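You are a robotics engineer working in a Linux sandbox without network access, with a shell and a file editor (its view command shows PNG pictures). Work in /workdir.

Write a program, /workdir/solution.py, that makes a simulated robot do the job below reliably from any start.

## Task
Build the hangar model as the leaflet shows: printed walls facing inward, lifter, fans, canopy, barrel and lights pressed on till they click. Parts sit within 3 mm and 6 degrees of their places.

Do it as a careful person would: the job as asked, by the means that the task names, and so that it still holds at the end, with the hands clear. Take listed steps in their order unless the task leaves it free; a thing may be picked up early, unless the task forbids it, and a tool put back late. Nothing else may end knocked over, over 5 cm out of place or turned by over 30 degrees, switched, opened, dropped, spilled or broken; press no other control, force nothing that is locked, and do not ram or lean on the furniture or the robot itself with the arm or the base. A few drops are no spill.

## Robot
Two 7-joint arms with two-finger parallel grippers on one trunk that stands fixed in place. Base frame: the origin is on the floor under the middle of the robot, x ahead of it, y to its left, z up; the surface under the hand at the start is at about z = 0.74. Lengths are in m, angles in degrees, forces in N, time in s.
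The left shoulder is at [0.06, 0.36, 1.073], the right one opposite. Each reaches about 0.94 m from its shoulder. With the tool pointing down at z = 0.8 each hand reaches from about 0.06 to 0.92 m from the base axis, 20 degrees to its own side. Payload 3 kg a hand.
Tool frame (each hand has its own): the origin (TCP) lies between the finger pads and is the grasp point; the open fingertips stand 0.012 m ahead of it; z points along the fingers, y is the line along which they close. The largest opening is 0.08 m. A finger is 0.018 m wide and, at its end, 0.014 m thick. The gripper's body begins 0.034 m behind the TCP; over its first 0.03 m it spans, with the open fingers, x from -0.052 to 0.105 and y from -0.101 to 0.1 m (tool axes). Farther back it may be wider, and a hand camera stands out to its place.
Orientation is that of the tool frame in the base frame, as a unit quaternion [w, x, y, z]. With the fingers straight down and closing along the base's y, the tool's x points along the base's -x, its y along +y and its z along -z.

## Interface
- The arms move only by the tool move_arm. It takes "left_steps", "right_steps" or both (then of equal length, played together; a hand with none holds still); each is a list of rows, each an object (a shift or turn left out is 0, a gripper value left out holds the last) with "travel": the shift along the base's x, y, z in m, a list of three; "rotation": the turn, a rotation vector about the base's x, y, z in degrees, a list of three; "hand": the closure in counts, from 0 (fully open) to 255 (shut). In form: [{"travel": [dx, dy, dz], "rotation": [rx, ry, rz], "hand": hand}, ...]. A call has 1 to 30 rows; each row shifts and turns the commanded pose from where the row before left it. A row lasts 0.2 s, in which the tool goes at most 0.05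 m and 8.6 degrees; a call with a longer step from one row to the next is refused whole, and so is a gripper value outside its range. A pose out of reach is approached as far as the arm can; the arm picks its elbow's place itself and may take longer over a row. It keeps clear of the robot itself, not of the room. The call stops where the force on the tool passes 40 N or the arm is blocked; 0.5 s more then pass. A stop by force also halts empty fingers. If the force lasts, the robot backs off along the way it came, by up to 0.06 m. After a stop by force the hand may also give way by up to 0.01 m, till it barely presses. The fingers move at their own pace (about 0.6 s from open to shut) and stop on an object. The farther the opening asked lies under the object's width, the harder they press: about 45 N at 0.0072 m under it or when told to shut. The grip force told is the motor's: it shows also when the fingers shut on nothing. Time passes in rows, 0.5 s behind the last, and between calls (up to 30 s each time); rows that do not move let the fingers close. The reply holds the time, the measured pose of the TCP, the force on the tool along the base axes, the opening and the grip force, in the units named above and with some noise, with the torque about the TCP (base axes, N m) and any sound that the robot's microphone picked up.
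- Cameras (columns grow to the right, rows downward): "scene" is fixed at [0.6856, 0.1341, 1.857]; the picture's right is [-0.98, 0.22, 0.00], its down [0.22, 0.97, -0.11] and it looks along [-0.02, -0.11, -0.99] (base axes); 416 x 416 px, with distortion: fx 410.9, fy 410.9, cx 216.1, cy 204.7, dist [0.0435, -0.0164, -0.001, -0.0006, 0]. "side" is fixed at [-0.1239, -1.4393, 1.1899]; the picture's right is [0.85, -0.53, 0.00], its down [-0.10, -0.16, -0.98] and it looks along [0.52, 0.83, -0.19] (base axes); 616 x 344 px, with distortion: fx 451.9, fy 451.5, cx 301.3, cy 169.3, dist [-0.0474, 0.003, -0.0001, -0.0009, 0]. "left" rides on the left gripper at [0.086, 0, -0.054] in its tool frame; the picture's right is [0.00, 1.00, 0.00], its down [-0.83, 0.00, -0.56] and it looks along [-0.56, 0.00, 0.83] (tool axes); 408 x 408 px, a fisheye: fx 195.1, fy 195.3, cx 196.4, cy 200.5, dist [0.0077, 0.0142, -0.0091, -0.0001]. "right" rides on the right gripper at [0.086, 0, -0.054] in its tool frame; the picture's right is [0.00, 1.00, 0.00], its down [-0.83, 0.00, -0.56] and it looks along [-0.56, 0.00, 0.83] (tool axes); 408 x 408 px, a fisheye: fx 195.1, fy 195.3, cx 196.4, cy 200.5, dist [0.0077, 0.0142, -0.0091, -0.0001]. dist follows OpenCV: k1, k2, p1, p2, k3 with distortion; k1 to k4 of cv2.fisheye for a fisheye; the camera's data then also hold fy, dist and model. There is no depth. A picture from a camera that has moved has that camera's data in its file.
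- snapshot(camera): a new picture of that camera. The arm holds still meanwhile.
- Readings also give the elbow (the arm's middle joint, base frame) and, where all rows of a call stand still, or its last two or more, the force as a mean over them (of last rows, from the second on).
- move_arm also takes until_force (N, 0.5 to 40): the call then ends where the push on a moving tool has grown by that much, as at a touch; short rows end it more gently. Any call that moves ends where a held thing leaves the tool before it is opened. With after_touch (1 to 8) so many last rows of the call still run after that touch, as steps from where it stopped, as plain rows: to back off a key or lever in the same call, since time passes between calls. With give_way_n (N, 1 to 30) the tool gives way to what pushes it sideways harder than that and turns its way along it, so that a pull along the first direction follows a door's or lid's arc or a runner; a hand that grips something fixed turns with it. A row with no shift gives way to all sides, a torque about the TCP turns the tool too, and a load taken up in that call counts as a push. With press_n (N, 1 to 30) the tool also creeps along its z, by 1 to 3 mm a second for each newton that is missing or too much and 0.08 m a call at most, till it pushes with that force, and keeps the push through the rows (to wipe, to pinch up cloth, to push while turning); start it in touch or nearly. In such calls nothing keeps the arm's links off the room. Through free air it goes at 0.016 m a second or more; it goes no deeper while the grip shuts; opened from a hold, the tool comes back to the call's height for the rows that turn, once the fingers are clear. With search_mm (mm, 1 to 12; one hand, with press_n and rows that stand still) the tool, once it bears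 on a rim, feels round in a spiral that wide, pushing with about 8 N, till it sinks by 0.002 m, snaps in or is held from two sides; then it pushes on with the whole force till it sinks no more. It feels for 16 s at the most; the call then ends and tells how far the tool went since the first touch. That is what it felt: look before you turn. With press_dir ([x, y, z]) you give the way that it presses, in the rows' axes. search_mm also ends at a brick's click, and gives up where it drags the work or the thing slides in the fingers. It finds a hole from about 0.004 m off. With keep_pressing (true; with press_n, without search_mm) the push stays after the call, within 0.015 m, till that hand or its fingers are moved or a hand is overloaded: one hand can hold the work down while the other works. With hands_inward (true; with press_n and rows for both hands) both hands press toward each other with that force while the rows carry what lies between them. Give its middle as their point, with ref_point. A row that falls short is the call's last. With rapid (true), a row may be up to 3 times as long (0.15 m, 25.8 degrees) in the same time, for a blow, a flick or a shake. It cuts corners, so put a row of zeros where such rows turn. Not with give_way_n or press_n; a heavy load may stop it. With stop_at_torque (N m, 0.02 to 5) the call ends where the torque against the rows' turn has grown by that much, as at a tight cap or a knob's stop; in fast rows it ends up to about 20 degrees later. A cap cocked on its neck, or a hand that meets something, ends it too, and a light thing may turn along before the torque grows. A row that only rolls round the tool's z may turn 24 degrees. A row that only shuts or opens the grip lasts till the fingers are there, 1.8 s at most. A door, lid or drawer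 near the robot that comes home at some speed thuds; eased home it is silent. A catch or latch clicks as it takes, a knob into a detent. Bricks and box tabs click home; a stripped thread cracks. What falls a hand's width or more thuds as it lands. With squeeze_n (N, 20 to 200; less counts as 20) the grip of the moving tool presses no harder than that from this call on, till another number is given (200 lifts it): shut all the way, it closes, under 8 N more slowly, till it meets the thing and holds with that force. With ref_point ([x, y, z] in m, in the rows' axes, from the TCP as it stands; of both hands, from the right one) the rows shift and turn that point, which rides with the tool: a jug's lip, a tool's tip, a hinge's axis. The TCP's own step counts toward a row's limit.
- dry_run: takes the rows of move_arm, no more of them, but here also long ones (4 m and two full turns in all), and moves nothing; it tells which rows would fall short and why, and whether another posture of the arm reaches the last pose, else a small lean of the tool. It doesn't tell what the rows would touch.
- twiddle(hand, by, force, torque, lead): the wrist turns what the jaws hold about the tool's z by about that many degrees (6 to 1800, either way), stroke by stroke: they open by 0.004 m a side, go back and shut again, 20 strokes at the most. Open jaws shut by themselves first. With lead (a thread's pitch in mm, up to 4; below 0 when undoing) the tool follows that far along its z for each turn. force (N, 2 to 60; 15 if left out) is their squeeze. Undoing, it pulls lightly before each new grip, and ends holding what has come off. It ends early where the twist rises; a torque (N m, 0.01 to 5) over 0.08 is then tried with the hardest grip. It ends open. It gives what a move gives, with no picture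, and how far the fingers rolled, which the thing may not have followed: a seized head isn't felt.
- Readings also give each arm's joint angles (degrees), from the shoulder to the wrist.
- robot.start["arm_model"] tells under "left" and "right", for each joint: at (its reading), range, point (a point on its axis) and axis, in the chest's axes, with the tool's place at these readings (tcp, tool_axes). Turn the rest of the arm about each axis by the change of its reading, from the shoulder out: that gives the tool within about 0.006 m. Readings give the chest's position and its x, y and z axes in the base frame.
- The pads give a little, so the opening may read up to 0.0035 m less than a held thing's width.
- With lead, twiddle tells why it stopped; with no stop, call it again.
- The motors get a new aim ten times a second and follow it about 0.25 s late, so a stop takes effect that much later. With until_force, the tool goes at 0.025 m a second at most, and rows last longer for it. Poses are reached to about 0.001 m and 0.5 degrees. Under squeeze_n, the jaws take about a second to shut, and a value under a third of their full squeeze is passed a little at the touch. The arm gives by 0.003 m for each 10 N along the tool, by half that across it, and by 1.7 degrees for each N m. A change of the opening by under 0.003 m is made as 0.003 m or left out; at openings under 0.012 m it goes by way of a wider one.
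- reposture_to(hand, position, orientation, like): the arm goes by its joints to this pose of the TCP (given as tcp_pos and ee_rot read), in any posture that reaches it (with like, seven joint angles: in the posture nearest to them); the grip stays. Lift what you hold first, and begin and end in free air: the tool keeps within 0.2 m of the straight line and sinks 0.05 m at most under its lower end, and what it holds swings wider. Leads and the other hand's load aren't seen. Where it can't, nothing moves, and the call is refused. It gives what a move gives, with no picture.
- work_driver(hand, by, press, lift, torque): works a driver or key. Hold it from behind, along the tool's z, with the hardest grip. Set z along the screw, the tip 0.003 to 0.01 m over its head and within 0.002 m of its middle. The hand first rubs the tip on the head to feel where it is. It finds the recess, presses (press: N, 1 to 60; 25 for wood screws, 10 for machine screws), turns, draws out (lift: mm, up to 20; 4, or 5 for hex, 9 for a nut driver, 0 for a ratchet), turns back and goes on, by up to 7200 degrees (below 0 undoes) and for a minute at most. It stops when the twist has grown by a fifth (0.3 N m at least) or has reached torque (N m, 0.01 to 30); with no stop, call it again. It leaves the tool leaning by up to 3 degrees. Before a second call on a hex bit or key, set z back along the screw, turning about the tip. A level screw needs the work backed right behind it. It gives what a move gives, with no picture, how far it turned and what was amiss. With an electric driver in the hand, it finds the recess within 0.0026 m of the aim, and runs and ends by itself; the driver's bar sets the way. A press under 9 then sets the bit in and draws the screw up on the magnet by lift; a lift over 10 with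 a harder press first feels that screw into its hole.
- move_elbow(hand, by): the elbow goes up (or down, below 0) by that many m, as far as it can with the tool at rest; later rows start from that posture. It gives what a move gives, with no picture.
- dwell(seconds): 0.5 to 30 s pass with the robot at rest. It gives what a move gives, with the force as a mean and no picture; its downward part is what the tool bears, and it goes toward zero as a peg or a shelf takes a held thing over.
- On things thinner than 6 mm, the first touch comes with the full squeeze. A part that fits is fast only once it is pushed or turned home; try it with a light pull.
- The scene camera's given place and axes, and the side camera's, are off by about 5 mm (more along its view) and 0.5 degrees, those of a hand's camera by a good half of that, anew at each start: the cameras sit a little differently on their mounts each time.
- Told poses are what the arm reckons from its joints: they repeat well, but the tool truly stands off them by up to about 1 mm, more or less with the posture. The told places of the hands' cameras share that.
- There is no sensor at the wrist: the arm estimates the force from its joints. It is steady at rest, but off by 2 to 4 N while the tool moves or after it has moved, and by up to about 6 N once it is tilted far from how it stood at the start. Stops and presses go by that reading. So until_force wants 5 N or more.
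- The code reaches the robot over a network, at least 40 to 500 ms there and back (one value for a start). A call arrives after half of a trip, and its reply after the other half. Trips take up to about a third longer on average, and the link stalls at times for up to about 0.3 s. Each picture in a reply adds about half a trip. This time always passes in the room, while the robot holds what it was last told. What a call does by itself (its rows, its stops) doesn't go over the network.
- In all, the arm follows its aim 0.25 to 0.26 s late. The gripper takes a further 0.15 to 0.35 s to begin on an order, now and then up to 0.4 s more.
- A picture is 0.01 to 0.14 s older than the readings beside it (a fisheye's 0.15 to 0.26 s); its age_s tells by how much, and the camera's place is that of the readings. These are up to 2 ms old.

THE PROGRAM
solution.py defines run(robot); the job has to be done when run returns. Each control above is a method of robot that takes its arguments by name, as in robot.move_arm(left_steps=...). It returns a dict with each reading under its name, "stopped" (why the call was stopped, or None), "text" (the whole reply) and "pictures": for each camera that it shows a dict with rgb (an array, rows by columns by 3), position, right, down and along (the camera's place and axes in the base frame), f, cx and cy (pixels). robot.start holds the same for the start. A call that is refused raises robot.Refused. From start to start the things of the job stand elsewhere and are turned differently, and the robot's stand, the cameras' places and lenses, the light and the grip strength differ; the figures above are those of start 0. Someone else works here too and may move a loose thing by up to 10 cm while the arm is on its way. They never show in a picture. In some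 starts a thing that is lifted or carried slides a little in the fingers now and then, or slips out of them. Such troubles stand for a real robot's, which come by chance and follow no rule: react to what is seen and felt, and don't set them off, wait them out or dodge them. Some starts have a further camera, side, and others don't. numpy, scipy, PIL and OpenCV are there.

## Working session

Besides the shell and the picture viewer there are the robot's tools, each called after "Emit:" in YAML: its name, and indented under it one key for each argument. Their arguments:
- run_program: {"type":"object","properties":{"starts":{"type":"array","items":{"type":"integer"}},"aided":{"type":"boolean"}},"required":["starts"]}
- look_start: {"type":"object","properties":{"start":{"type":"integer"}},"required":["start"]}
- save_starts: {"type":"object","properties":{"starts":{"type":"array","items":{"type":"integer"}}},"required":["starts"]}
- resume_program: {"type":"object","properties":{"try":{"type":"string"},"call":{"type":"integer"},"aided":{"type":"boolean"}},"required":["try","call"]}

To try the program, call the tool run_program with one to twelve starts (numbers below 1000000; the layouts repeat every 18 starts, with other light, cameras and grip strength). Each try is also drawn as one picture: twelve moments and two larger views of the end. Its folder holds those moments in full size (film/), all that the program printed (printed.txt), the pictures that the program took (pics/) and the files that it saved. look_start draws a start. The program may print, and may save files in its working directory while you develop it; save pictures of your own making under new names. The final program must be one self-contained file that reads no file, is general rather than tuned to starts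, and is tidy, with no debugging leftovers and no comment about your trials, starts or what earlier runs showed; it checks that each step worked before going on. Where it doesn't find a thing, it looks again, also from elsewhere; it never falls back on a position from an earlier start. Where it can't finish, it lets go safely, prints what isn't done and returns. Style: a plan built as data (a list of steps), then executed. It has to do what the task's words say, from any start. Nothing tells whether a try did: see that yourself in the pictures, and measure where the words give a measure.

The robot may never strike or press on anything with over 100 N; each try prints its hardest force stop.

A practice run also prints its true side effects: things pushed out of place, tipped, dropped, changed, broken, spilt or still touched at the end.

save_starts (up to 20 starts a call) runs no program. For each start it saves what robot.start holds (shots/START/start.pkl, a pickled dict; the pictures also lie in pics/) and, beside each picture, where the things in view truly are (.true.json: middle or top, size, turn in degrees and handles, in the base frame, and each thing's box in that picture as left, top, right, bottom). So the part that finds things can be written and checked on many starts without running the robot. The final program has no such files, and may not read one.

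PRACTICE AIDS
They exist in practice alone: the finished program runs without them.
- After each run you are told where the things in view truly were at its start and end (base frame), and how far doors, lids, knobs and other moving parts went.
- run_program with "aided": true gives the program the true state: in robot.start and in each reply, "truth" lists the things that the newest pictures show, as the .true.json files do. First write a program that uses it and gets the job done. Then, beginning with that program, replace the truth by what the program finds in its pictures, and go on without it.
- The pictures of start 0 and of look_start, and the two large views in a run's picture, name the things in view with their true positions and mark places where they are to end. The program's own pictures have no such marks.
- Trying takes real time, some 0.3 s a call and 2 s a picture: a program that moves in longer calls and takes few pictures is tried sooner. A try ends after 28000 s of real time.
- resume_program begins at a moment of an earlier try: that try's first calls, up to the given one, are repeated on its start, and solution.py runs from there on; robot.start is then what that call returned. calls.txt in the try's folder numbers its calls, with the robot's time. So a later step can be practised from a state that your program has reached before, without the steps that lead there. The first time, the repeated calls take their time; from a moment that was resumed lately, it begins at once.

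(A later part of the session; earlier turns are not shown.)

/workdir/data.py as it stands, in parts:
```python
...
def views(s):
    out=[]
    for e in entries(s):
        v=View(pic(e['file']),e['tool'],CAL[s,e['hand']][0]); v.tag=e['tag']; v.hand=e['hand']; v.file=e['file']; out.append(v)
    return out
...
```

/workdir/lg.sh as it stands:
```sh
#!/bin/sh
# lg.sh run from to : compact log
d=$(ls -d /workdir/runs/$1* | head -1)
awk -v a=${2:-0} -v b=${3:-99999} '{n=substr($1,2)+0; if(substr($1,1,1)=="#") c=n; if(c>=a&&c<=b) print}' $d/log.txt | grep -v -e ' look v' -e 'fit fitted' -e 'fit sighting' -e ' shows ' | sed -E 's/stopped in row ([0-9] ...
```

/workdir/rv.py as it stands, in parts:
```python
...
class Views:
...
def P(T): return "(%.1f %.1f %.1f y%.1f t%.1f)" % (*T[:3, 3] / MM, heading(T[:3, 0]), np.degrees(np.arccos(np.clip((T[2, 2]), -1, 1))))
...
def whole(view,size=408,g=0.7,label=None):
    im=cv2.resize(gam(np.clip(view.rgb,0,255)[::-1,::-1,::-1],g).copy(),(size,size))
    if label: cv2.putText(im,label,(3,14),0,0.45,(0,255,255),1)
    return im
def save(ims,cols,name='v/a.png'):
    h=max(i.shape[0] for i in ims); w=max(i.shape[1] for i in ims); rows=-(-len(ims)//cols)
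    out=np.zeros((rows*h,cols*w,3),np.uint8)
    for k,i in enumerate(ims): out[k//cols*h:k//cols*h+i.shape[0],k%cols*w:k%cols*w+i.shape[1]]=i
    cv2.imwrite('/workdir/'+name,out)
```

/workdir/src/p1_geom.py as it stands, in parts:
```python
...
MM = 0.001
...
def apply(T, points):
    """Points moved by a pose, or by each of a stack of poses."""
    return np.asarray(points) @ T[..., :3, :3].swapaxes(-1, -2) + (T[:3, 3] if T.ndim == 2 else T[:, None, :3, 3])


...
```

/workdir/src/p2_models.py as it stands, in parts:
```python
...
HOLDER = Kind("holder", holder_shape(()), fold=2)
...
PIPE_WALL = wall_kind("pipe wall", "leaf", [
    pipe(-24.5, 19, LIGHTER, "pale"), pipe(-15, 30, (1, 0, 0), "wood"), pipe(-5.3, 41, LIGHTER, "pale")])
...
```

```bash
cd /workdir && cat > t71.py <<'E'
# t71.py RUN door|pipe|window views... : believed held wall vs truth (+ overlay)
exec(open('rv.py').read())
import sys
V=Views(sys.argv[1]); name=sys.argv[2]; ims=[]
for k in map(int,sys.argv[3:]):
    r=V.raw[k]; t=[t for t in (r['truth'] or []) if name in t['name']]
    if r['held']:
        T=r['tool']@r['held'][1]; c=apply(T,PIPE_WALL.shape.centre)
        print(k,r['call'],r['tag'],'held',np.round(c/MM,1),P(T))
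    else:
        print(k,r['call'],r['tag'],[(P(T),np.round(apply(T,kk.shape.centre)/MM,1)) for kk,T,b in r['things'] if name in kk.name])
    print('    true',[(x['centre'],x['yaw'],x['tilt'],x['foot_top_z']) for x in t],[(x['centre'],x['yaw']) for x in (r['truth'] or []) if 'holder' in x['name']],[P(T) for kk,T,b in r['things'] if kk is HOLDER])
    ims.append(whole(V[k],500,label='v%d'%k))
save(ims[:6],3)
E
python3 t71.py 033_start97 door 263 266 267 269 271
```

```text
263 992 look_from [('(644.9 282.9 756.5 y90.2 t0.1)', array([644.8, 282.8, 790.5]))]
    true [([0.645, 0.283, 0.79], 90.0, 0, [0.756, 0.824])] [([0.697, 0.285, 0.76], -90.0)] ['(696.9 283.1 750.5 y90.2 t0.1)']
266 1002 take [('(644.7 281.9 756.1 y90.4 t0.1)', array([644.7, 281.9, 790.1]))]
    true [([0.645, 0.283, 0.79], 90.0, 0, [0.756, 0.824])] [([0.697, 0.285, 0.76], -90.0)] ['(696.9 283.1 750.5 y90.2 t0.1)']
267 1005 take [('(644.7 281.9 756.1 y90.4 t0.1)', array([644.7, 281.9, 790.1]))]
    true [([0.645, 0.283, 0.79], 90.0, 0, [0.756, 0.824])] [([0.697, 0.285, 0.76], -90.0)] ['(696.9 283.1 750.5 y90.2 t0.1)']
269 1013 sight held [723.9 -38.  877.7] (723.8 -38.1 843.7 y-89.8 t0.2)
    true [([0.724, -0.036, 0.874], -90.0, 4, [0.838, 0.911])] [] ['(696.9 283.1 750.5 y90.2 t0.1)']
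271 1020 sight held [724.2 -38.  877.4] (724.1 -38.0 843.4 y-89.8 t0.2)
    true [([0.725, -0.036, 0.874], -90.0, 4, [0.837, 0.911])] [] ['(696.9 283.1 750.5 y90.2 t0.1)']
```

View /workdir/v/a.png

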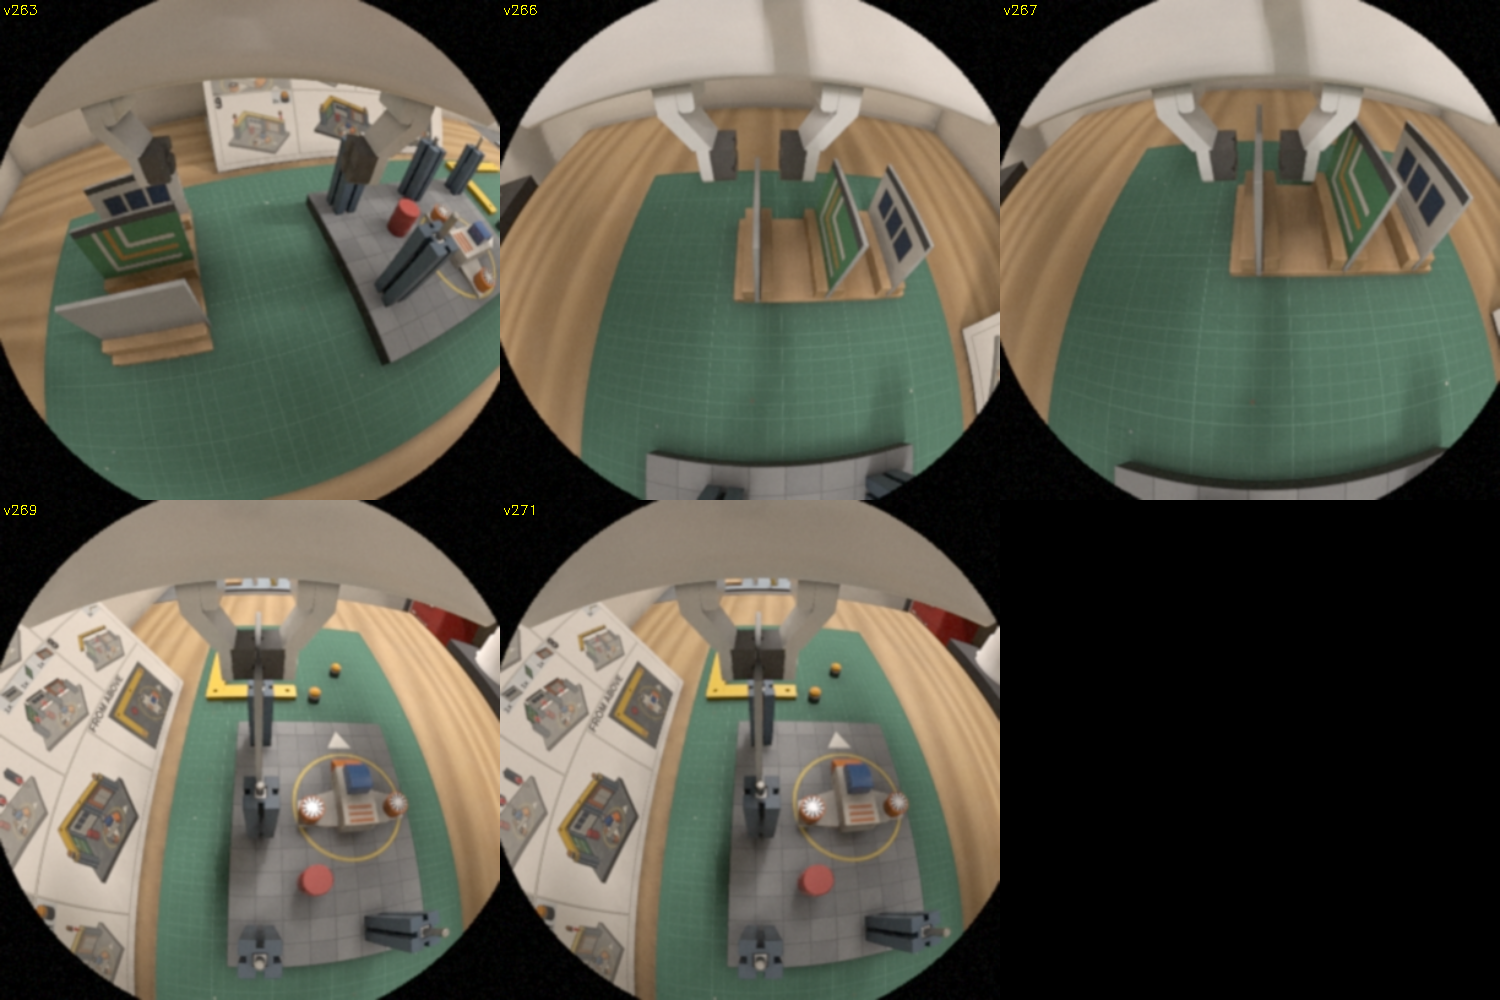

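```bash
cd /workdir && ./lg.sh 033_start101 689 722 190 | grep -v standing_fits | cut -c1-190; grep -E "^#(69[0-9]|70[0-9]|71[0-9]) .*look v" runs/033_start101/log.txt | tr -s ' ' | tr '\n' ';'
```

```text
#689 follow pipe wall(606.9 159.2 790.9 y-72.2 t89.9) [v181 v182 v183]
#689 = True 27.5s
#689 = True 0.1s
#689 plan pipe wall(606.6 160.9 790.8 y-79.2 t89.9) poses next_transfer
#691 = T8.0 left(544.0 161.1 816.2 y0.7 t50.1) c2.4 op19 > left(640.4 283.6 818.5 y79.3 t40.1) c2.2 op19 True 0.4s
#691 pick pipe wall(606.6 160.9 790.8 y-79.2 t89.9) left(544.0 161.1 816.2 y0.7 t50.1) c2.4 op19
#692 . l 4 [0. 0. 0.] hand=194 -> [659. 124.6 862.8] F [-0.2, 0.6, 0.0] op19.6 
#693 . l 30 [-114.53 35.58 5.95] -> [545.9 160.3 869. ] F [-0.4, -0.7, 0.5] op19.6 
#694 . l 3 [ 0. 0. -8.82] -> [545.8 159.5 859.7] F [-1.7, -0.8, 0.7] op19.6 
#695 resting_pose pipe wall(606.6 160.9 790.8 y-79.2 t89.9) (606.6 160.9 790.8 y-79.2 t89.9) [v184]
#695 = True 0.2s
#695 = (606.6 160.4 790.8 y-79.2 t89.9) 0.3s
#696 . l 18 [ -1.75 1.11 -40.53] uf=11 -> [544.1 160.9 819.8] F [-2.5, -0.9, 0.7] op19.6 
#697 . l 4 [-0.05 -0.29 -3.63] -> [543.8 160.7 816. ] F [-0.9, -1.4, 0.6] op19.6 
#698 resting_pose pipe wall(606.6 160.9 790.8 y-79.2 t89.9) (606.6 160.4 790.8 y-79.2 t89.9) [v184 v185]
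#698 = True 0.2s
#698 = (606.4 160.7 790.6 y-78.8 t89.9) 0.3s
#699 . l 4 [0. 0. 0.] hand=255 -> [543.8 160.8 816. ] F [-0.9, -1.5, 0.6] op3.2 
#700 . l 6 [ 0. 0. 25.] -> [543.9 161. 840.6] F [-2.2, -0.6, -0.4] op3.2 
#700 insert left(640.4 283.6 818.5 y79.3 t40.1) c2.2 op19 holder(686.9 248.8 750.1 y79.4 t0.1) 0.016 [(-1.8 0.0 0.0 y0.0 t3.0) (-1.8 -0.3 0.0 y0.0 t3.0) (-1.8 0.3 0.0 y0.0 t3.0) (-1.8 -0.6 0
#701 . l 30 [ 98.16 121.71 84.09] -> [642.7 282.9 925.1] F [-1.4, 1.7, -2.4] op3.2 
#702 . l 7 [ 0. 0. -68.32] -> [641.8 283.5 855.9] F [-1.6, 1.3, -2.0] op3.2 
#703 load v186 [0.00 -0.11 0.07 | 0.03 -0.15 -0.04] True
#703 fit measure holder (685.3 250.2 748.8 y77.2 t0.0) [1.10 1.82 -1.35 | 0.09 -0.07 -2.15] 0.26
#704 . l 9 [ -0.12 -0.02 -14.05] uf=11 -> [641.7 283.4 841.8] F [-0.9, 1.9, -0.6] op3.2 
#705 load v187 [0.01 0.00 0.02 | -0.01 -0.01 0.01] True
#705 fit measure holder (685.2 250.2 748.7 y77.6 t0.0) [1.01 1.91 -1.41 | 0.08 -0.08 -1.76] 0.24
#705 slide_in left (636.1 260.2 756.1 y-100.6 t2.9) 0.016 False
#706 . l 7 [-1.22 1.73 -5.16] uf=11 -> [640.4 284.9 837. ] F [-2.3, 1.6, -2.2] op3.2 
#707 . l 27 [ 0. 0. -26.36] uf=8 -> [641. 285.2 832.6] F [-1.1, 1.5, -1.0] op3.2 STOP9 force
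#707 = False 0.0s
#708 . l 6 [ 0. 0. 19.91] -> [640.7 284.8 852.4] F [-0.9, 1.9, -2.4] op3.2 
#709 load v188 [-0.01 -0.01 -0.03 | 0.01 0.03 -0.01] True
#709 fit measure holder (685.5 250.1 748.6 y77.7 t0.0) [0.98 1.56 -1.50 | 0.07 -0.06 -1.70] 0.24
#710 . l 8 [ 1.21 -1.72 -9.97] uf=11 -> [642.1 282.8 842.7] F [0.4, 1.2, -2.6] op3.2 
#711 load v189 [-0.01 0.01 -0.03 | 0.00 0.00 -0.00] True
#711 fit measure holder (685.2 250.0 749.0 y77.6 t0.0) [0.87 1.86 -1.14 | 0.09 -0.09 -1.81] 0.25
#711 slide_in left (635.8 260.2 756.1 y-100.6 t2.9) 0.016 False
#712 . l 8 [-1.92 2.44 -6.03] uf=11 -> [639.5 285.4 837. ] F [-0.6, 2.1, -1.5] op3.2 
#713 . l 9 [ 0.61 -0.14 -0.29] uf=11 -> [640.6 285.1 836.4] F [-1.0, 2.6, -1.4] op3.2 
#714 . l 9 [-0.25 0.09 0.16] uf=11 -> [640.2 285.2 836.3] F [-1.5, 2.0, -1.0] op3.2 
#715 . l 26 [ 0. 0. -25.63] uf=8 -> [640.7 285.5 832.3] F [-0.4, 2.3, -0.3] op3.2 STOP9 force
#715 = False 0.0s
#716 . l 7 [ 0. 0. 20.26] -> [640.3 285.5 852.4] F [-0.8, 2.1, -2.4] op3.2 
#717 load v190 [0.00 -0.00 -0.01 | -0.01 0.06 0.01] True
#717 fit measure holder (686.0 250.0 748.7 y78.5 t0.0) [1.00 1.07 -1.40 | 0.07 -0.08 -0.93] 0.25
#718 . l 8 [ 1.58 -2.37 -9.99] uf=11 -> [642.1 282.9 842.9] F [-1.4, 2.0, -2.1] op3.2 
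#719 load v191 [-0.00 0.00 -0.01 | 0.01 -0.02 -0.01] True
#719 fit measure holder (685.7 250.0 748.8 y78.0 t0.0) [0.93 1.37 -1.30 | 0.07 -0.08 -1.36] 0.24
#719 slide_in left (636.4 260.1 756.1 y-100.6 t2.9) 0.016 False
#720 . l 7 [-1.33 2.29 -6.23] uf=11 -> [640.2 285.2 836.5] F [-1.0, 0.8, -1.7] op3.2 
#721 . l 9 [ 0.51 -0.01 0.16] uf=11 -> [641. 285.1 837.1] F [-1.9, 2.3, -2.1] op3.2 
#722 . l 27 [ 0. 0. -26.43] uf=8 -> [641.4 285. 832.2] F [-0.8, 2.2, -1.2] op3.2 STOP10 force
#722 = False 0.0s
#695 look v184;#698 look v185;#703 look v186;#705 look v187;#709 look v188;#711 look v189;#717 look v190;#719 look v191;
```

```bash
cd /workdir && python3 t71.py 033_start101 pipe 181 183 186 187 189 191; python3 - <<'E'
exec(open('/workdir/rv.py').read())
V=Views('033_start101'); last=None
for k,r in enumerate(V.raw):
    h=[(x['centre'],x['yaw']) for x in (r['truth'] or []) if 'holder' in x['name']]
    b=[P(T) for kk,T,_ in r['things'] if kk is HOLDER]
    if h and (h,b)!=last: print(k,r['call'],r['tag'],h,b); last=(h,b)
E
```

```text
181 685 look_from [('(606.9 159.2 790.9 y-72.2 t90.1)', array([572.9, 159.1, 790.9]))]
    true [([0.572, 0.16, 0.79], -90.0, 90, [0.75, 0.831])] [] ['(686.9 248.8 750.1 y79.4 t0.1)']
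183 689 look_from [('(606.9 159.2 790.9 y-72.2 t90.1)', array([572.9, 159.1, 790.9]))]
    true [([0.572, 0.16, 0.79], -90.0, 90, [0.75, 0.831])] [([0.677, 0.258, 0.76], -109.0)] ['(686.9 248.8 750.1 y79.4 t0.1)']
186 703 sight held [637.2 258.4 827.3] (637.3 258.3 793.3 y-100.6 t0.2)
    true [([0.637, 0.258, 0.827], -101.0, 0, [0.793, 0.861])] [([0.677, 0.258, 0.76], -109.0)] ['(686.9 248.8 750.1 y79.4 t0.1)']
187 705 sight held [637.2 258.4 813.2] (637.4 258.4 779.2 y-100.6 t0.2)
    true [([0.637, 0.258, 0.813], -101.0, 0, [0.779, 0.847])] [([0.677, 0.258, 0.76], -109.0)] ['(686.9 248.8 750.1 y79.4 t0.1)']
189 711 sight held [637.6 257.8 814.1] (637.8 257.8 780.1 y-100.6 t0.2)
    true [([0.637, 0.256, 0.814], -101.0, 0, [0.78, 0.848])] [([0.677, 0.258, 0.76], -109.0)] ['(686.9 248.8 750.1 y79.4 t0.1)']
191 719 sight held [637.6 257.8 814.3] (637.7 257.8 780.3 y-100.6 t0.2)
    true [([0.637, 0.255, 0.815], -101.0, 0, [0.781, 0.849])] [([0.677, 0.258, 0.76], -109.0)] ['(686.9 248.8 750.1 y79.4 t0.1)']
9 23 look_from [([0.698, 0.235, 0.76], -90.0)] []
78 280 look_from [([0.698, 0.235, 0.76], -90.0)] ['(697.8 235.8 750.3 y90.0 t0.0)']
143 536 look_from [([0.698, 0.235, 0.76], -90.0)] ['(698.3 235.7 750.4 y90.1 t0.1)']
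146 555 look_from [([0.687, 0.248, 0.76], -101.0)] ['(698.3 235.9 750.0 y90.2 t0.1)']
150 568 look_from [([0.687, 0.248, 0.76], -101.0)] []
164 602 look_from [([0.687, 0.248, 0.76], -101.0)] ['(687.1 248.7 750.2 y79.4 t0.0)']
167 609 look_from [([0.687, 0.248, 0.76], -101.0)] ['(687.0 249.0 750.2 y79.4 t0.1)']
170 628 look_from [([0.677, 0.258, 0.76], -109.0)] ['(686.9 248.8 750.1 y79.4 t0.1)']
239 906 sight [([0.678, 0.258, 0.76], -109.0)] ['(686.9 248.8 750.1 y79.4 t0.1)']
425 1658 sight [([0.679, 0.258, 0.76], -109.0)] ['(686.9 248.8 750.1 y79.4 t0.1)']
464 1808 sight [([0.679, 0.258, 0.76], -110.0)] ['(686.9 248.8 750.1 y79.4 t0.1)']
```

View /workdir/v/a.png

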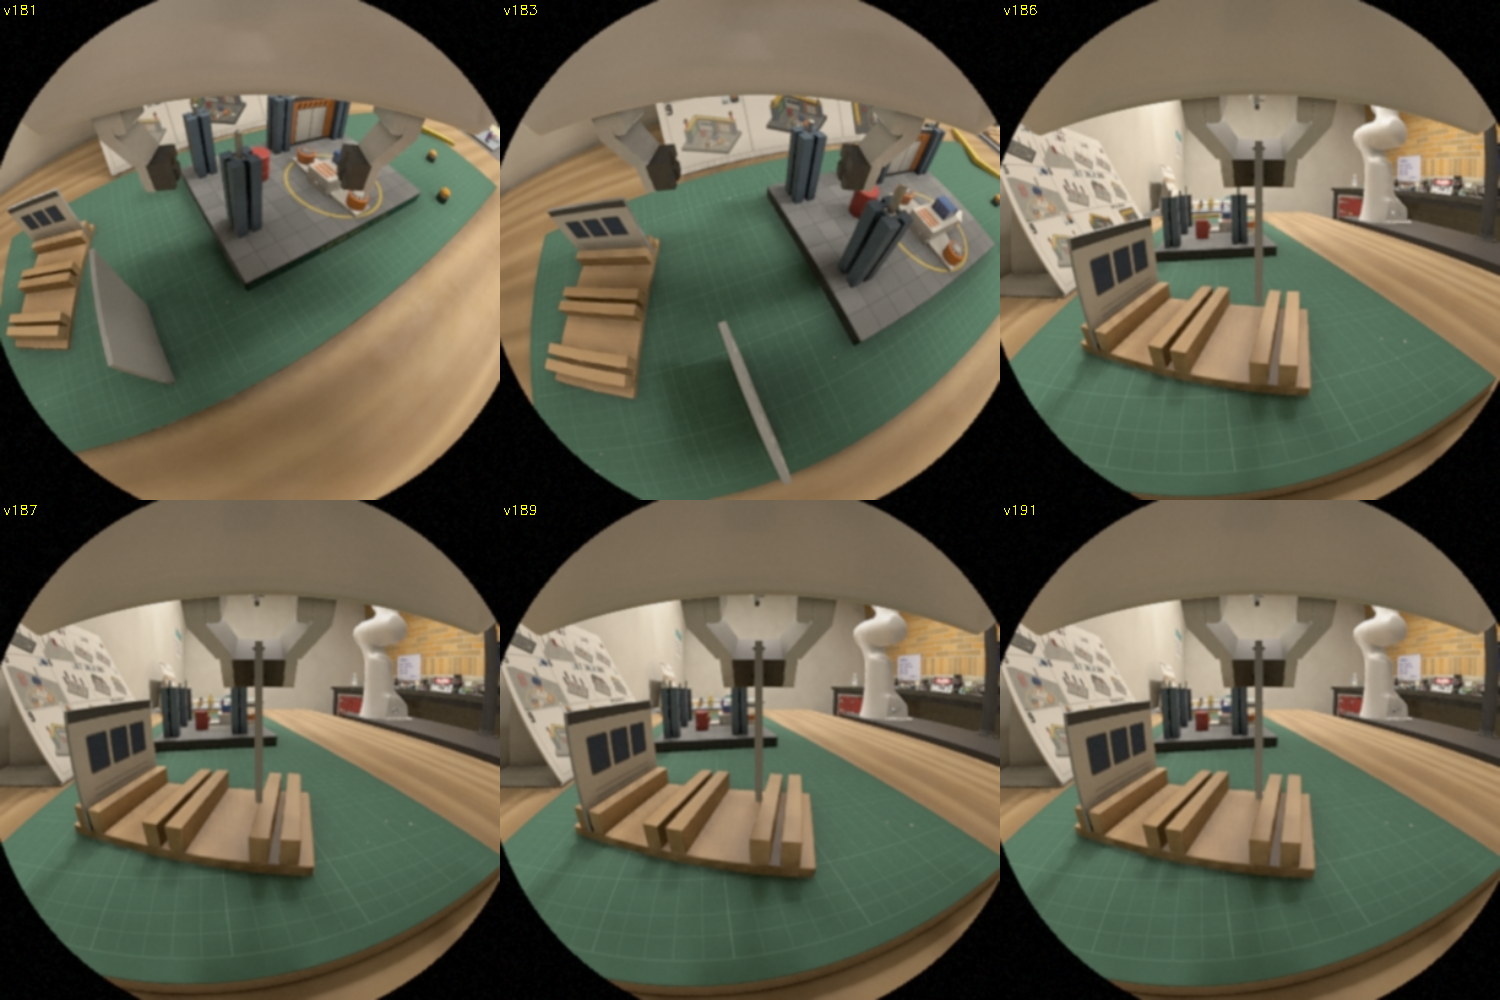

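```bash
cd /workdir; ./lg.sh 033_start91 574 612 190 | grep -v standing_fits | grep -v "^#5[78][0-9] \. " | cut -c1-170; grep -E "^#(58[0-9]|59[0-9]|60[0-9]) .*look v" runs/033_start91/log.txt | tr -s ' ' | tr '\n' ';'
```

```text
#574 follow pipe wall(474.5 131.4 741.5 y-90.1 t90.0) [v159 v160 v161]
#574 = True 19.7s
#574 plan pipe wall(406.8 132.3 741.5 y89.8 t90.0) poses next_transfer
#576 = T11.0 left(440.8 109.0 756.7 y89.8 t49.0) c2.5 op80 > left(661.3 185.5 819.3 y-0.1 t41.0) c5.4 op80 True 0.1s
#576 pick pipe wall(406.8 132.3 741.5 y89.8 t90.0) left(440.8 109.0 756.7 y89.8 t49.0) c2.5 op80
#579 resting_pose pipe wall(406.8 132.3 741.5 y89.8 t90.0) (406.8 132.3 741.5 y89.8 t90.0) [v162]
#579 = True 0.1s
#579 = (406.7 131.9 741.3 y89.9 t90.0) 0.2s
#584 resting_pose pipe wall(406.8 132.3 741.5 y89.8 t90.0) (406.7 131.9 741.3 y89.9 t90.0) [v162 v163]
#584 = True 0.1s
#584 = (406.8 132.0 741.0 y89.8 t90.0) 0.2s
#586 insert left(661.3 185.5 819.3 y-0.1 t41.0) c5.4 op80 holder(698.2 185.3 749.6 y90.0 t0.2) 0.016 [(-1.8 0.0 0.0 y0.0 t3.0) (-1.8 -0.3 0.0 y0.0 t3.0) (-1.8 0.3 0.0 y0.
#590 load v164 [-0.09 -0.06 0.04 | 0.09 -0.71 -0.06] True
#590 fit measure holder (698.5 184.6 750.1 y90.2 t0.2) [-0.75 -0.30 0.48 | 0.19 -0.16 0.19] 0.41
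#591 . l 9 [ 0.43 -1.01 -13.35] uf=11 -> [660.8 185.6 844.1] F [0.1, -0.7, -2.1] op66.6 
#592 load v165 [0.01 0.01 0.02 | -0.00 0.02 0.01] True
#592 fit measure holder (698.5 184.6 750.1 y90.2 t0.2) [0.00 0.00 0.00 | 0.00 0.00 0.00] 0.00
#592 slide_in left (646.5 218.4 798.6 y93.4 t87.0) 0.016 False
#593 . l 7 [-0.61 -0.21 -5.41] uf=11 -> [660.2 185.5 839.3] F [0.7, -1.9, -1.8] op66.6 
#594 . l 26 [ 0. 0. -25.59] uf=8 -> [660.4 185.5 835.3] F [-0.2, -0.2, -0.3] op66.6 STOP8 force
#594 = False 0.0s
#595 . l 6 [ 0. 0. 19.34] -> [660. 184.8 854.1] F [-1.1, -2.0, -2.0] op66.6 
#596 load v166 [-0.01 -0.01 0.01 | 0.01 -0.01 -0.01] True
#596 fit measure holder (697.0 185.0 749.7 y90.1 t0.0) [0.39 1.51 -0.40 | -0.13 -0.02 -0.11] 0.47
#597 . l 8 [ -1.08 0.64 -10.48] uf=11 -> [659.3 185.8 844. ] F [-0.4, -1.1, -1.6] op66.6 
#598 load v167 [0.02 0.00 -0.01 | -0.01 0.06 0.01] True
#598 fit measure holder (697.0 185.0 749.7 y90.1 t0.0) [0.00 0.00 0.00 | 0.00 0.00 0.00] 0.00
#598 slide_in left (644.6 218.8 798.1 y90.8 t87.0) 0.016 False
#599 . l 7 [-0.75 0.11 -5.86] uf=11 -> [658.6 185.9 838. ] F [-0.8, -0.8, -1.2] op66.6 
#600 . l 25 [ 0. 0. -24.88] uf=8 -> [659. 186.1 835.2] F [-0.7, -0.1, -0.7] op66.6 STOP8 force
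#600 = False 0.0s
#601 . l 6 [ 0. 0. 18.96] -> [658.2 185.8 853.3] F [-0.6, -1.4, -2.3] op66.6 
#602 load v168 [0.02 -0.01 -0.02 | 0.01 0.29 -0.01] True
#602 fit measure holder (698.3 184.7 749.8 y90.2 t0.0) [-0.23 -1.38 0.12 | -0.02 0.02 0.10] 0.46
#603 . l 8 [ 2.16 -0.38 -9.89] uf=11 -> [660.8 185.7 844. ] F [0.9, -1.2, -0.8] op66.6 
#604 load v169 [-0.01 0.00 -0.03 | -0.01 -0.07 0.01] True
#604 fit measure holder (698.3 184.7 749.8 y90.2 t0.0) [0.00 0.00 0.00 | 0.00 0.00 0.00] 0.00
#604 slide_in left (646.5 218.5 798.1 y90.6 t87.0) 0.016 False
#605 . l 7 [-0.38 0.06 -5.69] uf=11 -> [660.5 185.4 838. ] F [0.9, -1.3, -1.5] op66.6 
#606 . l 9 [0.03 0.31 0.26] uf=11 -> [660.6 185.3 838.8] F [0.2, -0.6, -0.9] op66.6 
#607 . l 9 [-0.04 0.27 -0.31] uf=11 -> [660.2 185.9 838.4] F [0.7, -1.3, -0.9] op66.6 
#608 . l 9 [ 0.13 -0.21 -0.05] uf=11 -> [660.4 186. 838.5] F [-0.3, -0.6, -0.9] op66.6 
#609 . l 9 [ 0.01 -0.23 -0.09] uf=11 -> [660.3 185.6 838. ] F [-0.3, -1.1, -0.5] op66.6 
#610 . l 25 [ 0. 0. -24.79] uf=8 -> [660.6 186. 835.3] F [0.7, -0.5, -0.9] op66.6 STOP8 force
#610 = False 0.0s
#611 . l 6 [ 0. 0. 19.] -> [660.5 185.2 854.6] F [-0.4, -0.7, -1.1] op66.6 
#612 load v170 [0.01 0.01 -0.00 | 0.02 0.13 -0.02] True
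#612 fit measure holder (697.4 184.7 749.8 y90.2 t0.0) [-0.04 0.93 -0.05 | -0.01 -0.01 -0.01] 0.48
#584 look v163;#590 look v164;#592 look v165;#596 look v166;#598 look v167;#602 look v168;#604 look v169;
```

```bash
cd /workdir && python3 t71.py 033_start91 pipe 164 165 166 167 168 169; python3 - <<'E'
exec(open('/workdir/rv.py').read())
V=Views('033_start91')
for k in (164,165):
    print(V.raw[k]['truth'])
E
```

```text
164 590 sight held [646.4 186.3 833.7] (646.4 220.3 833.7 y-123.3 t89.9)
    true [([0.647, 0.186, 0.833], 124.0, 90, [0.792, 0.873])] [([0.698, 0.185, 0.76], -90.0)] ['(698.2 185.3 749.6 y90.0 t0.2)']
165 592 sight held [647.  185.5 820.1] (646.9 219.5 820.2 y18.2 t90.0)
    true [([0.648, 0.186, 0.82], -4.0, 90, [0.779, 0.86])] [([0.698, 0.185, 0.76], -90.0)] ['(698.5 184.6 750.1 y90.2 t0.2)']
166 596 sight held [646.1 184.9 830.2] (645.1 218.9 830.9 y95.8 t91.2)
    true [([0.647, 0.185, 0.83], -60.0, 89, [0.789, 0.871])] [([0.698, 0.185, 0.76], -90.0)] ['(698.5 184.6 750.1 y90.2 t0.2)']
167 598 sight held [645.4 185.7 820.1] (645.4 219.7 820.1 y79.4 t90.0)
    true [([0.646, 0.186, 0.819], -4.0, 90, [0.779, 0.86])] [([0.698, 0.185, 0.76], -90.0)] ['(697.0 185.0 749.7 y90.1 t0.0)']
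168 602 sight held [644.2 185.9 829.5] (643.3 219.9 830.2 y104.2 t91.3)
    true [([0.644, 0.186, 0.829], -46.0, 89, [0.788, 0.87])] [([0.698, 0.185, 0.76], -90.0)] ['(697.0 185.0 749.7 y90.1 t0.0)']
169 604 sight held [646.9 185.6 820.1] (646.7 219.6 820.1 y12.8 t90.0)
    true [([0.647, 0.186, 0.82], 4.0, 90, [0.779, 0.86])] [([0.698, 0.185, 0.76], -90.0)] ['(698.3 184.7 749.8 y90.2 t0.0)']
[{'name': 'grooved pillar', 'centre': [0.723, -0.09, 0.801], 'size': [0.022, 0.022, 0.07], 'yaw': -2.0, 'tilt': 0, 'foot_top_z': [0.766, 0.836]}, {'name': 'grooved pillar', 'centre': [0.723, 0.005, 0.801], 'size': [0.022, 0.022, 0.07], 'yaw': 180.0, 'tilt': 0, 'foot_top_z': [0.766, 0.836]}, {'name': 'grooved pillar', 'centre': [0.628, 0.005, 0.801], 'size': [0.022, 0.022, 0.07], 'yaw': 0.0, 'tilt': 0, 'foot_top_z': [0.766, 0.836]}, {'name': 'grooved pillar', 'centre': [0.723, -0.185, 0.801], 'size': [0.022, 0.022, 0.07], 'yaw': -89.0, 'tilt': 0, 'foot_top_z': [0.766, 0.836]}, {'name': 'door wall panel', 'centre': [0.722, -0.137, 0.8], 'size': [0.081, 0.003, 0.068], 'yaw': -90.0, 'tilt': 0, 'foot_top_z': [0.766, 0.834]}, {'name': 'pipe wall panel', 'centre': [0.647, 0.186, 0.833], 'size': [0.081, 0.003, 0.068], 'yaw': 124.0, 'tilt': 90, 'foot_top_z': [0.792, 0.873]}, {'name': 'window wall panel', 'centre': [0.75, 0.185, 0.79], 'size': [0.081, 0.003, 0.068], 'yaw': -90.0, 'tilt': 0, 'foot_top_z': [0.756, 0.824]}, {'name': 'corner rail', 'centre': [0.736, -0.365, 0.755], 'size': [0.212, 0.117, 0.01], 'yaw': -90.0, 'tilt': 0, 'foot_top_z': [0.75, 0.76]}, {'name': 'warning light', 'centre': [0.641, -0.288, 0.76], 'size': [0.017, 0.017, 0.02], 'yaw': -87.0, 'tilt': 0, 'foot_top_z': [0.75, 0.77]}, {'name': 'warning light', 'centre': [0.576, -0.441, 0.76], 'size': [0.017, 0.017, 0.02], 'yaw':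 -121.0, 'tilt': 0, 'foot_top_z': [0.75, 0.77]}, {'name': 'lifter hull', 'centre': [0.639, -0.117, 0.779], 'size': [0.071, 0.104, 0.026], 'yaw': -90.0, 'tilt': 0, 'foot_top_z': [0.766, 0.792]}, {'name': 'cockpit canopy', 'centre': [0.639, -0.122, 0.793], 'size': [0.026, 0.02, 0.014], 'yaw': -90.0, 'tilt': 0, 'foot_top_z': [0.786, 0.8]}, {'name': 'fuel barrel', 'centre': [0.683, -0.04, 0.781], 'size': [0.022, 0.022, 0.03], 'yaw': 0.0, 'tilt': 0, 'foot_top_z': [0.766, 0.796]}, {'name': 'lift fan', 'centre': [0.598, -0.1, 0.777], 'size': [0.021, 0.021, 0.013], 'yaw': 34.0, 'tilt': 0, 'foot_top_z': [0.771, 0.784]}, {'name': 'lift fan', 'centre': [0.68, -0.1, 0.777], 'size': [0.021, 0.021, 0.013], 'yaw': 90.0, 'tilt': 0, 'foot_top_z': [0.771, 0.784]}, {'name': 'slotted wall holder', 'centre': [0.698, 0.185, 0.76], 'size': [0.08, 0.14, 0.02], 'yaw': -90.0, 'tilt': 0, 'foot_top_z': [0.75, 0.77]}]
[{'name': 'grooved pillar', 'centre': [0.723, -0.09, 0.801], 'size': [0.022, 0.022, 0.07], 'yaw': -2.0, 'tilt': 0, 'foot_top_z': [0.766, 0.836]}, {'name': 'grooved pillar', 'centre': [0.723, 0.005, 0.801], 'size': [0.022, 0.022, 0.07], 'yaw': 180.0, 'tilt': 0, 'foot_top_z': [0.766, 0.836]}, {'name': 'grooved pillar', 'centre': [0.628, 0.005, 0.801], 'size': [0.022, 0.022, 0.07], 'yaw': 0.0, 'tilt': 0, 'foot_top_z': [0.766, 0.836]}, {'name': 'grooved pillar', 'centre': [0.723, -0.185, 0.801], 'size': [0.022, 0.022, 0.07], 'yaw': -89.0, 'tilt': 0, 'foot_top_z': [0.766, 0.836]}, {'name': 'door wall panel', 'centre': [0.722, -0.137, 0.8], 'size': [0.081, 0.003, 0.068], 'yaw': -90.0, 'tilt': 0, 'foot_top_z': [0.766, 0.834]}, {'name': 'pipe wall panel', 'centre': [0.648, 0.186, 0.82], 'size': [0.081, 0.003, 0.068], 'yaw': -4.0, 'tilt': 90, 'foot_top_z': [0.779, 0.86]}, {'name': 'window wall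 panel', 'centre': [0.75, 0.185, 0.79], 'size': [0.081, 0.003, 0.068], 'yaw': -90.0, 'tilt': 0, 'foot_top_z': [0.756, 0.824]}, {'name': 'corner rail', 'centre': [0.736, -0.365, 0.755], 'size': [0.212, 0.117, 0.01], 'yaw': -90.0, 'tilt': 0, 'foot_top_z': [0.75, 0.76]}, {'name': 'warning light', 'centre': [0.641, -0.288, 0.76], 'size': [0.017, 0.017, 0.02], 'yaw': -87.0, 'tilt': 0, 'foot_top_z': [0.75, 0.77]}, {'name': 'warning light', 'centre': [0.576, -0.441, 0.76], 'size': [0.017, 0.017, 0.02], 'yaw': -121.0, 'tilt': 0, 'foot_top_z': [0.75, 0.77]}, {'name': 'lifter hull', 'centre': [0.639, -0.117, 0.779], 'size': [0.071, 0.104, 0.026], 'yaw': -90.0, 'tilt': 0, 'foot_top_z': [0.766, 0.792]}, {'name': 'cockpit canopy', 'centre': [0.639, -0.122, 0.793], 'size': [0.026, 0.02, 0.014], 'yaw': -90.0, 'tilt': 0, 'foot_top_z': [0.786, 0.8]}, {'name': 'fuel barrel', 'centre': [0.683, -0.04, 0.781], 'size': [0.022, 0.022, 0.03], 'yaw': 0.0, 'tilt': 0, 'foot_top_z': [0.766, 0.796]}, {'name': 'lift fan', 'centre': [0.598, -0.1, 0.777], 'size': [0.021, 0.021, 0.013], 'yaw': 34.0, 'tilt': 0, 'foot_top_z': [0.771, 0.784]}, {'name': 'lift fan', 'centre': [0.68, -0.1, 0.777], 'size': [0.021, 0.021, 0.013], 'yaw': 90.0, 'tilt': 0, 'foot_top_z': [0.771, 0.784]}, {'name': 'slotted wall holder', 'centre': [0.698, 0.185, 0.76], 'size': [0.08, 0.14, 0.02], 'yaw': -90.0, 'tilt': 0, 'foot_top_z': [0.75, 0.77]}]
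```

View /workdir/v/a.png

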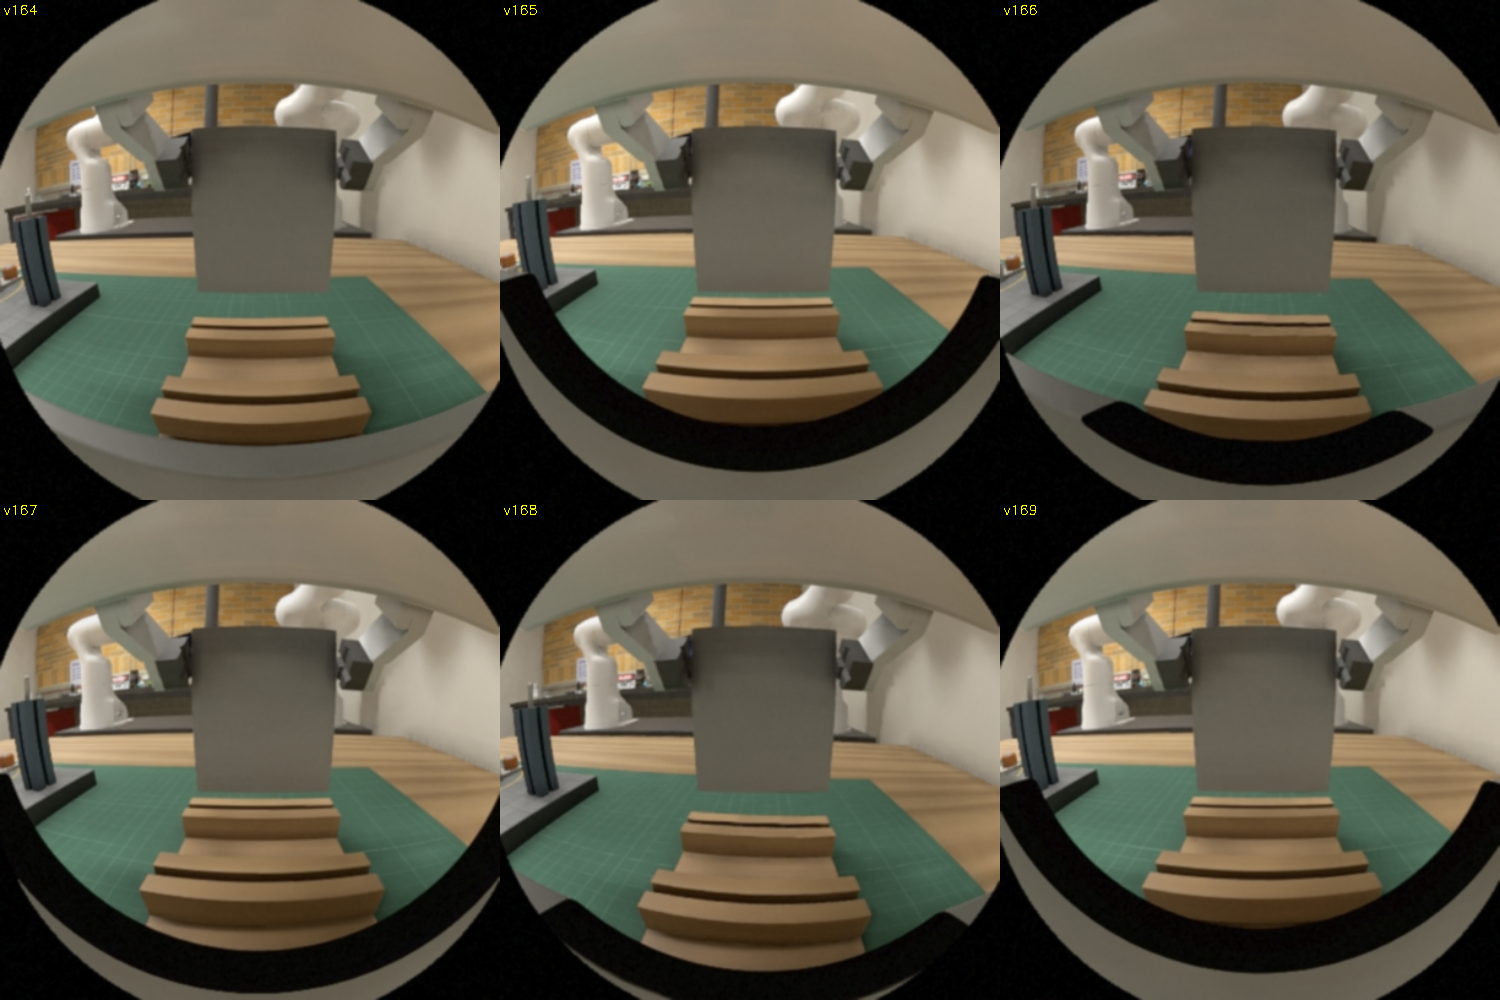

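```bash
cd /workdir && for r in 033_start91 033_start97 033_start102 033_start100 032_start90 032_start92 032_start95; do echo "== $r"; ./lg.sh $r 0 9999 260 | awk '/ insert .* holder/{if(s)print s; s=$1" "$3" "$4" "$5" "$6" "$7" "$8": "; on=1} / fit .* wall| insert .* base/{on=0} on&&/ uf=8 /{match($0,/-> \[[^]]*\]/); split(substr($0,RSTART+4,RLENGTH-5),a," "); s=s sprintf("%.0f/%.0f/%.1f ",a[1],a[2],a[3])} on&&/let_go/{s=s" IN"; on=0} on&&/TROUBLE/{s=s" FAIL"; on=0} END{if(s)print s}' | cut -c1-260; done
```

```text
== 033_start91
#586 left(661.3 185.5 819.3 y-0.1 t41.0) c5.4: 660/186/835.3 659/186/835.2 661/186/835.3 660/186/835.0 661/186/835.3 659/186/835.3 661/186/835.7 658/186/835.4 662/186/835.5 658/186/835.2 662/185/835.3 658/185/835.3 663/186/835.4  FAIL
#720 left(661.7 184.6 819.4 y0.2 t41.0) c5.9: 661/186/835.4 659/186/835.4 660/186/834.7 660/185/835.1 662/186/835.4 658/185/835.5 662/185/835.5 659/186/835.5 662/185/835.8 659/185/835.6 663/186/835.5 657/185/835.8 663/185/835.3  FAIL
#858 left(662.0 184.0 819.4 y0.3 t41.0) c6.4: 661/185/835.4 660/185/835.2 660/185/834.4 659/185/835.3 662/185/835.0 659/185/835.3 662/185/835.6 658/185/835.3 662/185/835.5 657/186/835.1 663/185/835.2 658/185/835.3 663/185/835.3  FAIL
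#996 left(662.3 183.8 819.4 y0.5 t41.0) c6.9: 662/185/835.1 660/185/835.1 660/185/834.6 660/185/835.1 662/185/835.5 659/185/835.1 662/185/835.7 659/185/835.2 662/185/835.5 659/184/835.4 663/185/835.5 657/184/835.7 663/185/835.9  FAIL
#1146 left(662.6 183.3 819.5 y0.7 t41.0) c7.4: 662/185/834.6 663/185/834.5 663/184/834.3 662/184/833.6 660/185/834.4 659/185/834.3 662/184/833.8 658/185/834.3 662/185/834.4 658/184/834.2 664/185/834.5 661/185/834.5 663/184/834.6  FAIL
#1276 left(661.9 183.1 819.5 y0.9 t41.1) c7.9: 661/184/834.3 660/184/834.9 662/184/820.9  IN
#1336 left(647.6 158.8 815.5 y91.3 t40.0) c1.7: 647/160/816.6  IN
== 033_start97
#653 left(660.5 283.8 818.3 y0.2 t41.0) c5.0:  FAIL
#740 left(661.2 283.5 818.6 y0.1 t41.0) c5.5:  FAIL
#771 left(661.2 283.5 818.6 y0.1 t41.0) c6.0: 661/283/836.8 661/283/837.0 660/283/836.9 661/282/836.8 660/283/836.8 662/283/837.0 660/283/836.9 662/282/836.8 660/282/836.1 662/282/836.6 659/283/836.6 662/283/837.0 660/282/836.4  FAIL
#911 left(661.2 283.5 818.6 y0.1 t41.0) c6.5: 662/282/828.3  IN
#977 left(645.3 305.7 814.6 y90.1 t40.0) c2.2: 646/304/816.0  IN
#1233 left(733.5 285.0 818.7 y-179.1 t41.1) c1.6: 735/284/834.1 735/284/834.9 735/284/834.8 736/284/834.3 735/284/834.9 737/284/834.5 734/284/834.9 737/284/834.7 734/284/834.8 737/284/834.5 734/285/834.9 738/284/834.6 734/284/834.7  FAIL
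#1365 left(734.7 285.5 820.5 y-179.2 t41.2) c2.1: 736/284/834.5 736/285/834.2 736/284/834.1 736/285/834.6 735/284/835.2 737/285/835.0 735/284/835.2 737/284/835.0 735/284/834.9 737/284/834.9 735/284/835.0 738/284/834.8 735/284/834.9  FAIL
#1503 left(661.2 284.3 820.5 y0.8 t40.8) c2.5: 659/285/834.3 659/285/834.3 660/286/834.0 659/285/834.1 660/285/834.2 659/285/820.1  IN
#1575 left(644.4 305.1 814.0 y91.2 t39.9) c1.8: 646/307/815.1  IN
== 033_start102
#517 left(660.7 185.5 819.7 y-0.1 t40.9) c5.4: 657/183/836.2 666/183/835.2 662/183/835.2 663/184/835.2 662/184/835.2 663/184/835.5 662/184/835.4 664/183/835.4 661/184/835.2 664/184/835.4 661/184/834.4 664/184/835.3 660/183/825.7  FAIL
#651 left(663.1 185.1 819.4 y-0.1 t41.0) c6.0: 663/184/835.1 663/184/835.0 662/184/834.8 663/184/834.6 662/184/834.6 663/184/834.9 662/184/835.0 664/184/835.0 661/184/834.8 659/183/835.8 661/184/834.8 659/184/835.6 661/184/834.6  FAIL
#781 left(663.5 185.6 819.3 y-0.5 t41.0) c6.5: 662/184/834.3 663/184/834.1 662/184/834.3 663/184/834.1 662/184/834.2 663/184/834.4 662/184/834.1 664/184/834.1 661/184/834.3 665/184/834.0 661/184/834.5 665/184/834.4 661/184/834.3  FAIL
#910 left(663.5 185.6 819.3 y-0.5 t41.0) c7.0: 662/184/835.7 662/184/835.5 662/183/835.6 658/183/836.5 663/184/835.8 664/184/835.7 665/184/835.7 667/184/835.6 665/184/835.5 664/184/835.9 662/185/834.8 668/184/835.8 661/184/835.5  FAIL
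#1048 left(663.9 185.6 819.5 y-0.6 t41.0) c7.5: 663/184/835.3 663/184/835.3 663/184/835.3 658/184/836.0 663/184/834.9 659/184/836.0 662/184/835.0 664/184/835.4 662/185/835.2 665/185/835.4 656/184/835.7 665/184/835.2 661/184/834.7  FAIL
#1191 left(664.1 185.7 819.3 y-0.6 t41.0) c6.5: 662/184/835.0 663/184/834.9 662/184/834.8 663/184/834.9 662/184/834.2 663/184/835.1 661/184/821.0  IN
#1267 left(648.2 209.5 814.8 y89.5 t40.0) c1.7: 646/209/830.9 647/208/830.9 646/208/830.6 646/208/830.9 646/208/830.9 648/206/816.8  IN
#1370 left(662.9 184.1 817.6 y-0.6 t44.9) c8.9:  FAIL
#1435 left(662.7 184.1 818.6 y-0.6 t40.9) c9.5: 662/185/834.9 662/185/834.4 663/186/835.0 661/185/834.7 663/185/834.4 661/185/834.7 663/185/835.3 660/185/835.0 663/185/834.3 660/185/834.9 663/185/834.3 660/185/834.8 663/185/834.9  FAIL
#1562 left(662.7 184.1 818.6 y-0.6 t40.9) c10.0: 663/186/834.8 663/187/834.4 663/186/834.9 662/186/834.3 663/186/834.8 661/186/834.6 663/187/834.8 661/186/835.0 663/186/835.1 660/186/834.8  FAIL
== 033_start100
#637 left(660.7 185.5 818.9 y0.1 t41.1) c5.4: 661/183/835.8 660/184/835.7 660/184/821.6  IN
#689 left(646.8 209.3 816.7 y89.4 t39.9) c1.7: 647/206/816.4  IN
== 032_start90
#884 left(695.2 338.7 816.4 y90.0 t40.2) c2.2: 694/340/830.5 695/340/830.2 695/340/816.4  IN
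== 032_start92
#514 left(646.0 234.4 815.2 y-89.8 t0.0) c0.8: 646/234/815.7  IN
== 032_start95
#619 left(744.3 277.5 821.7 y89.8 t40.0) c1.8: 746/279/821.3  IN
```

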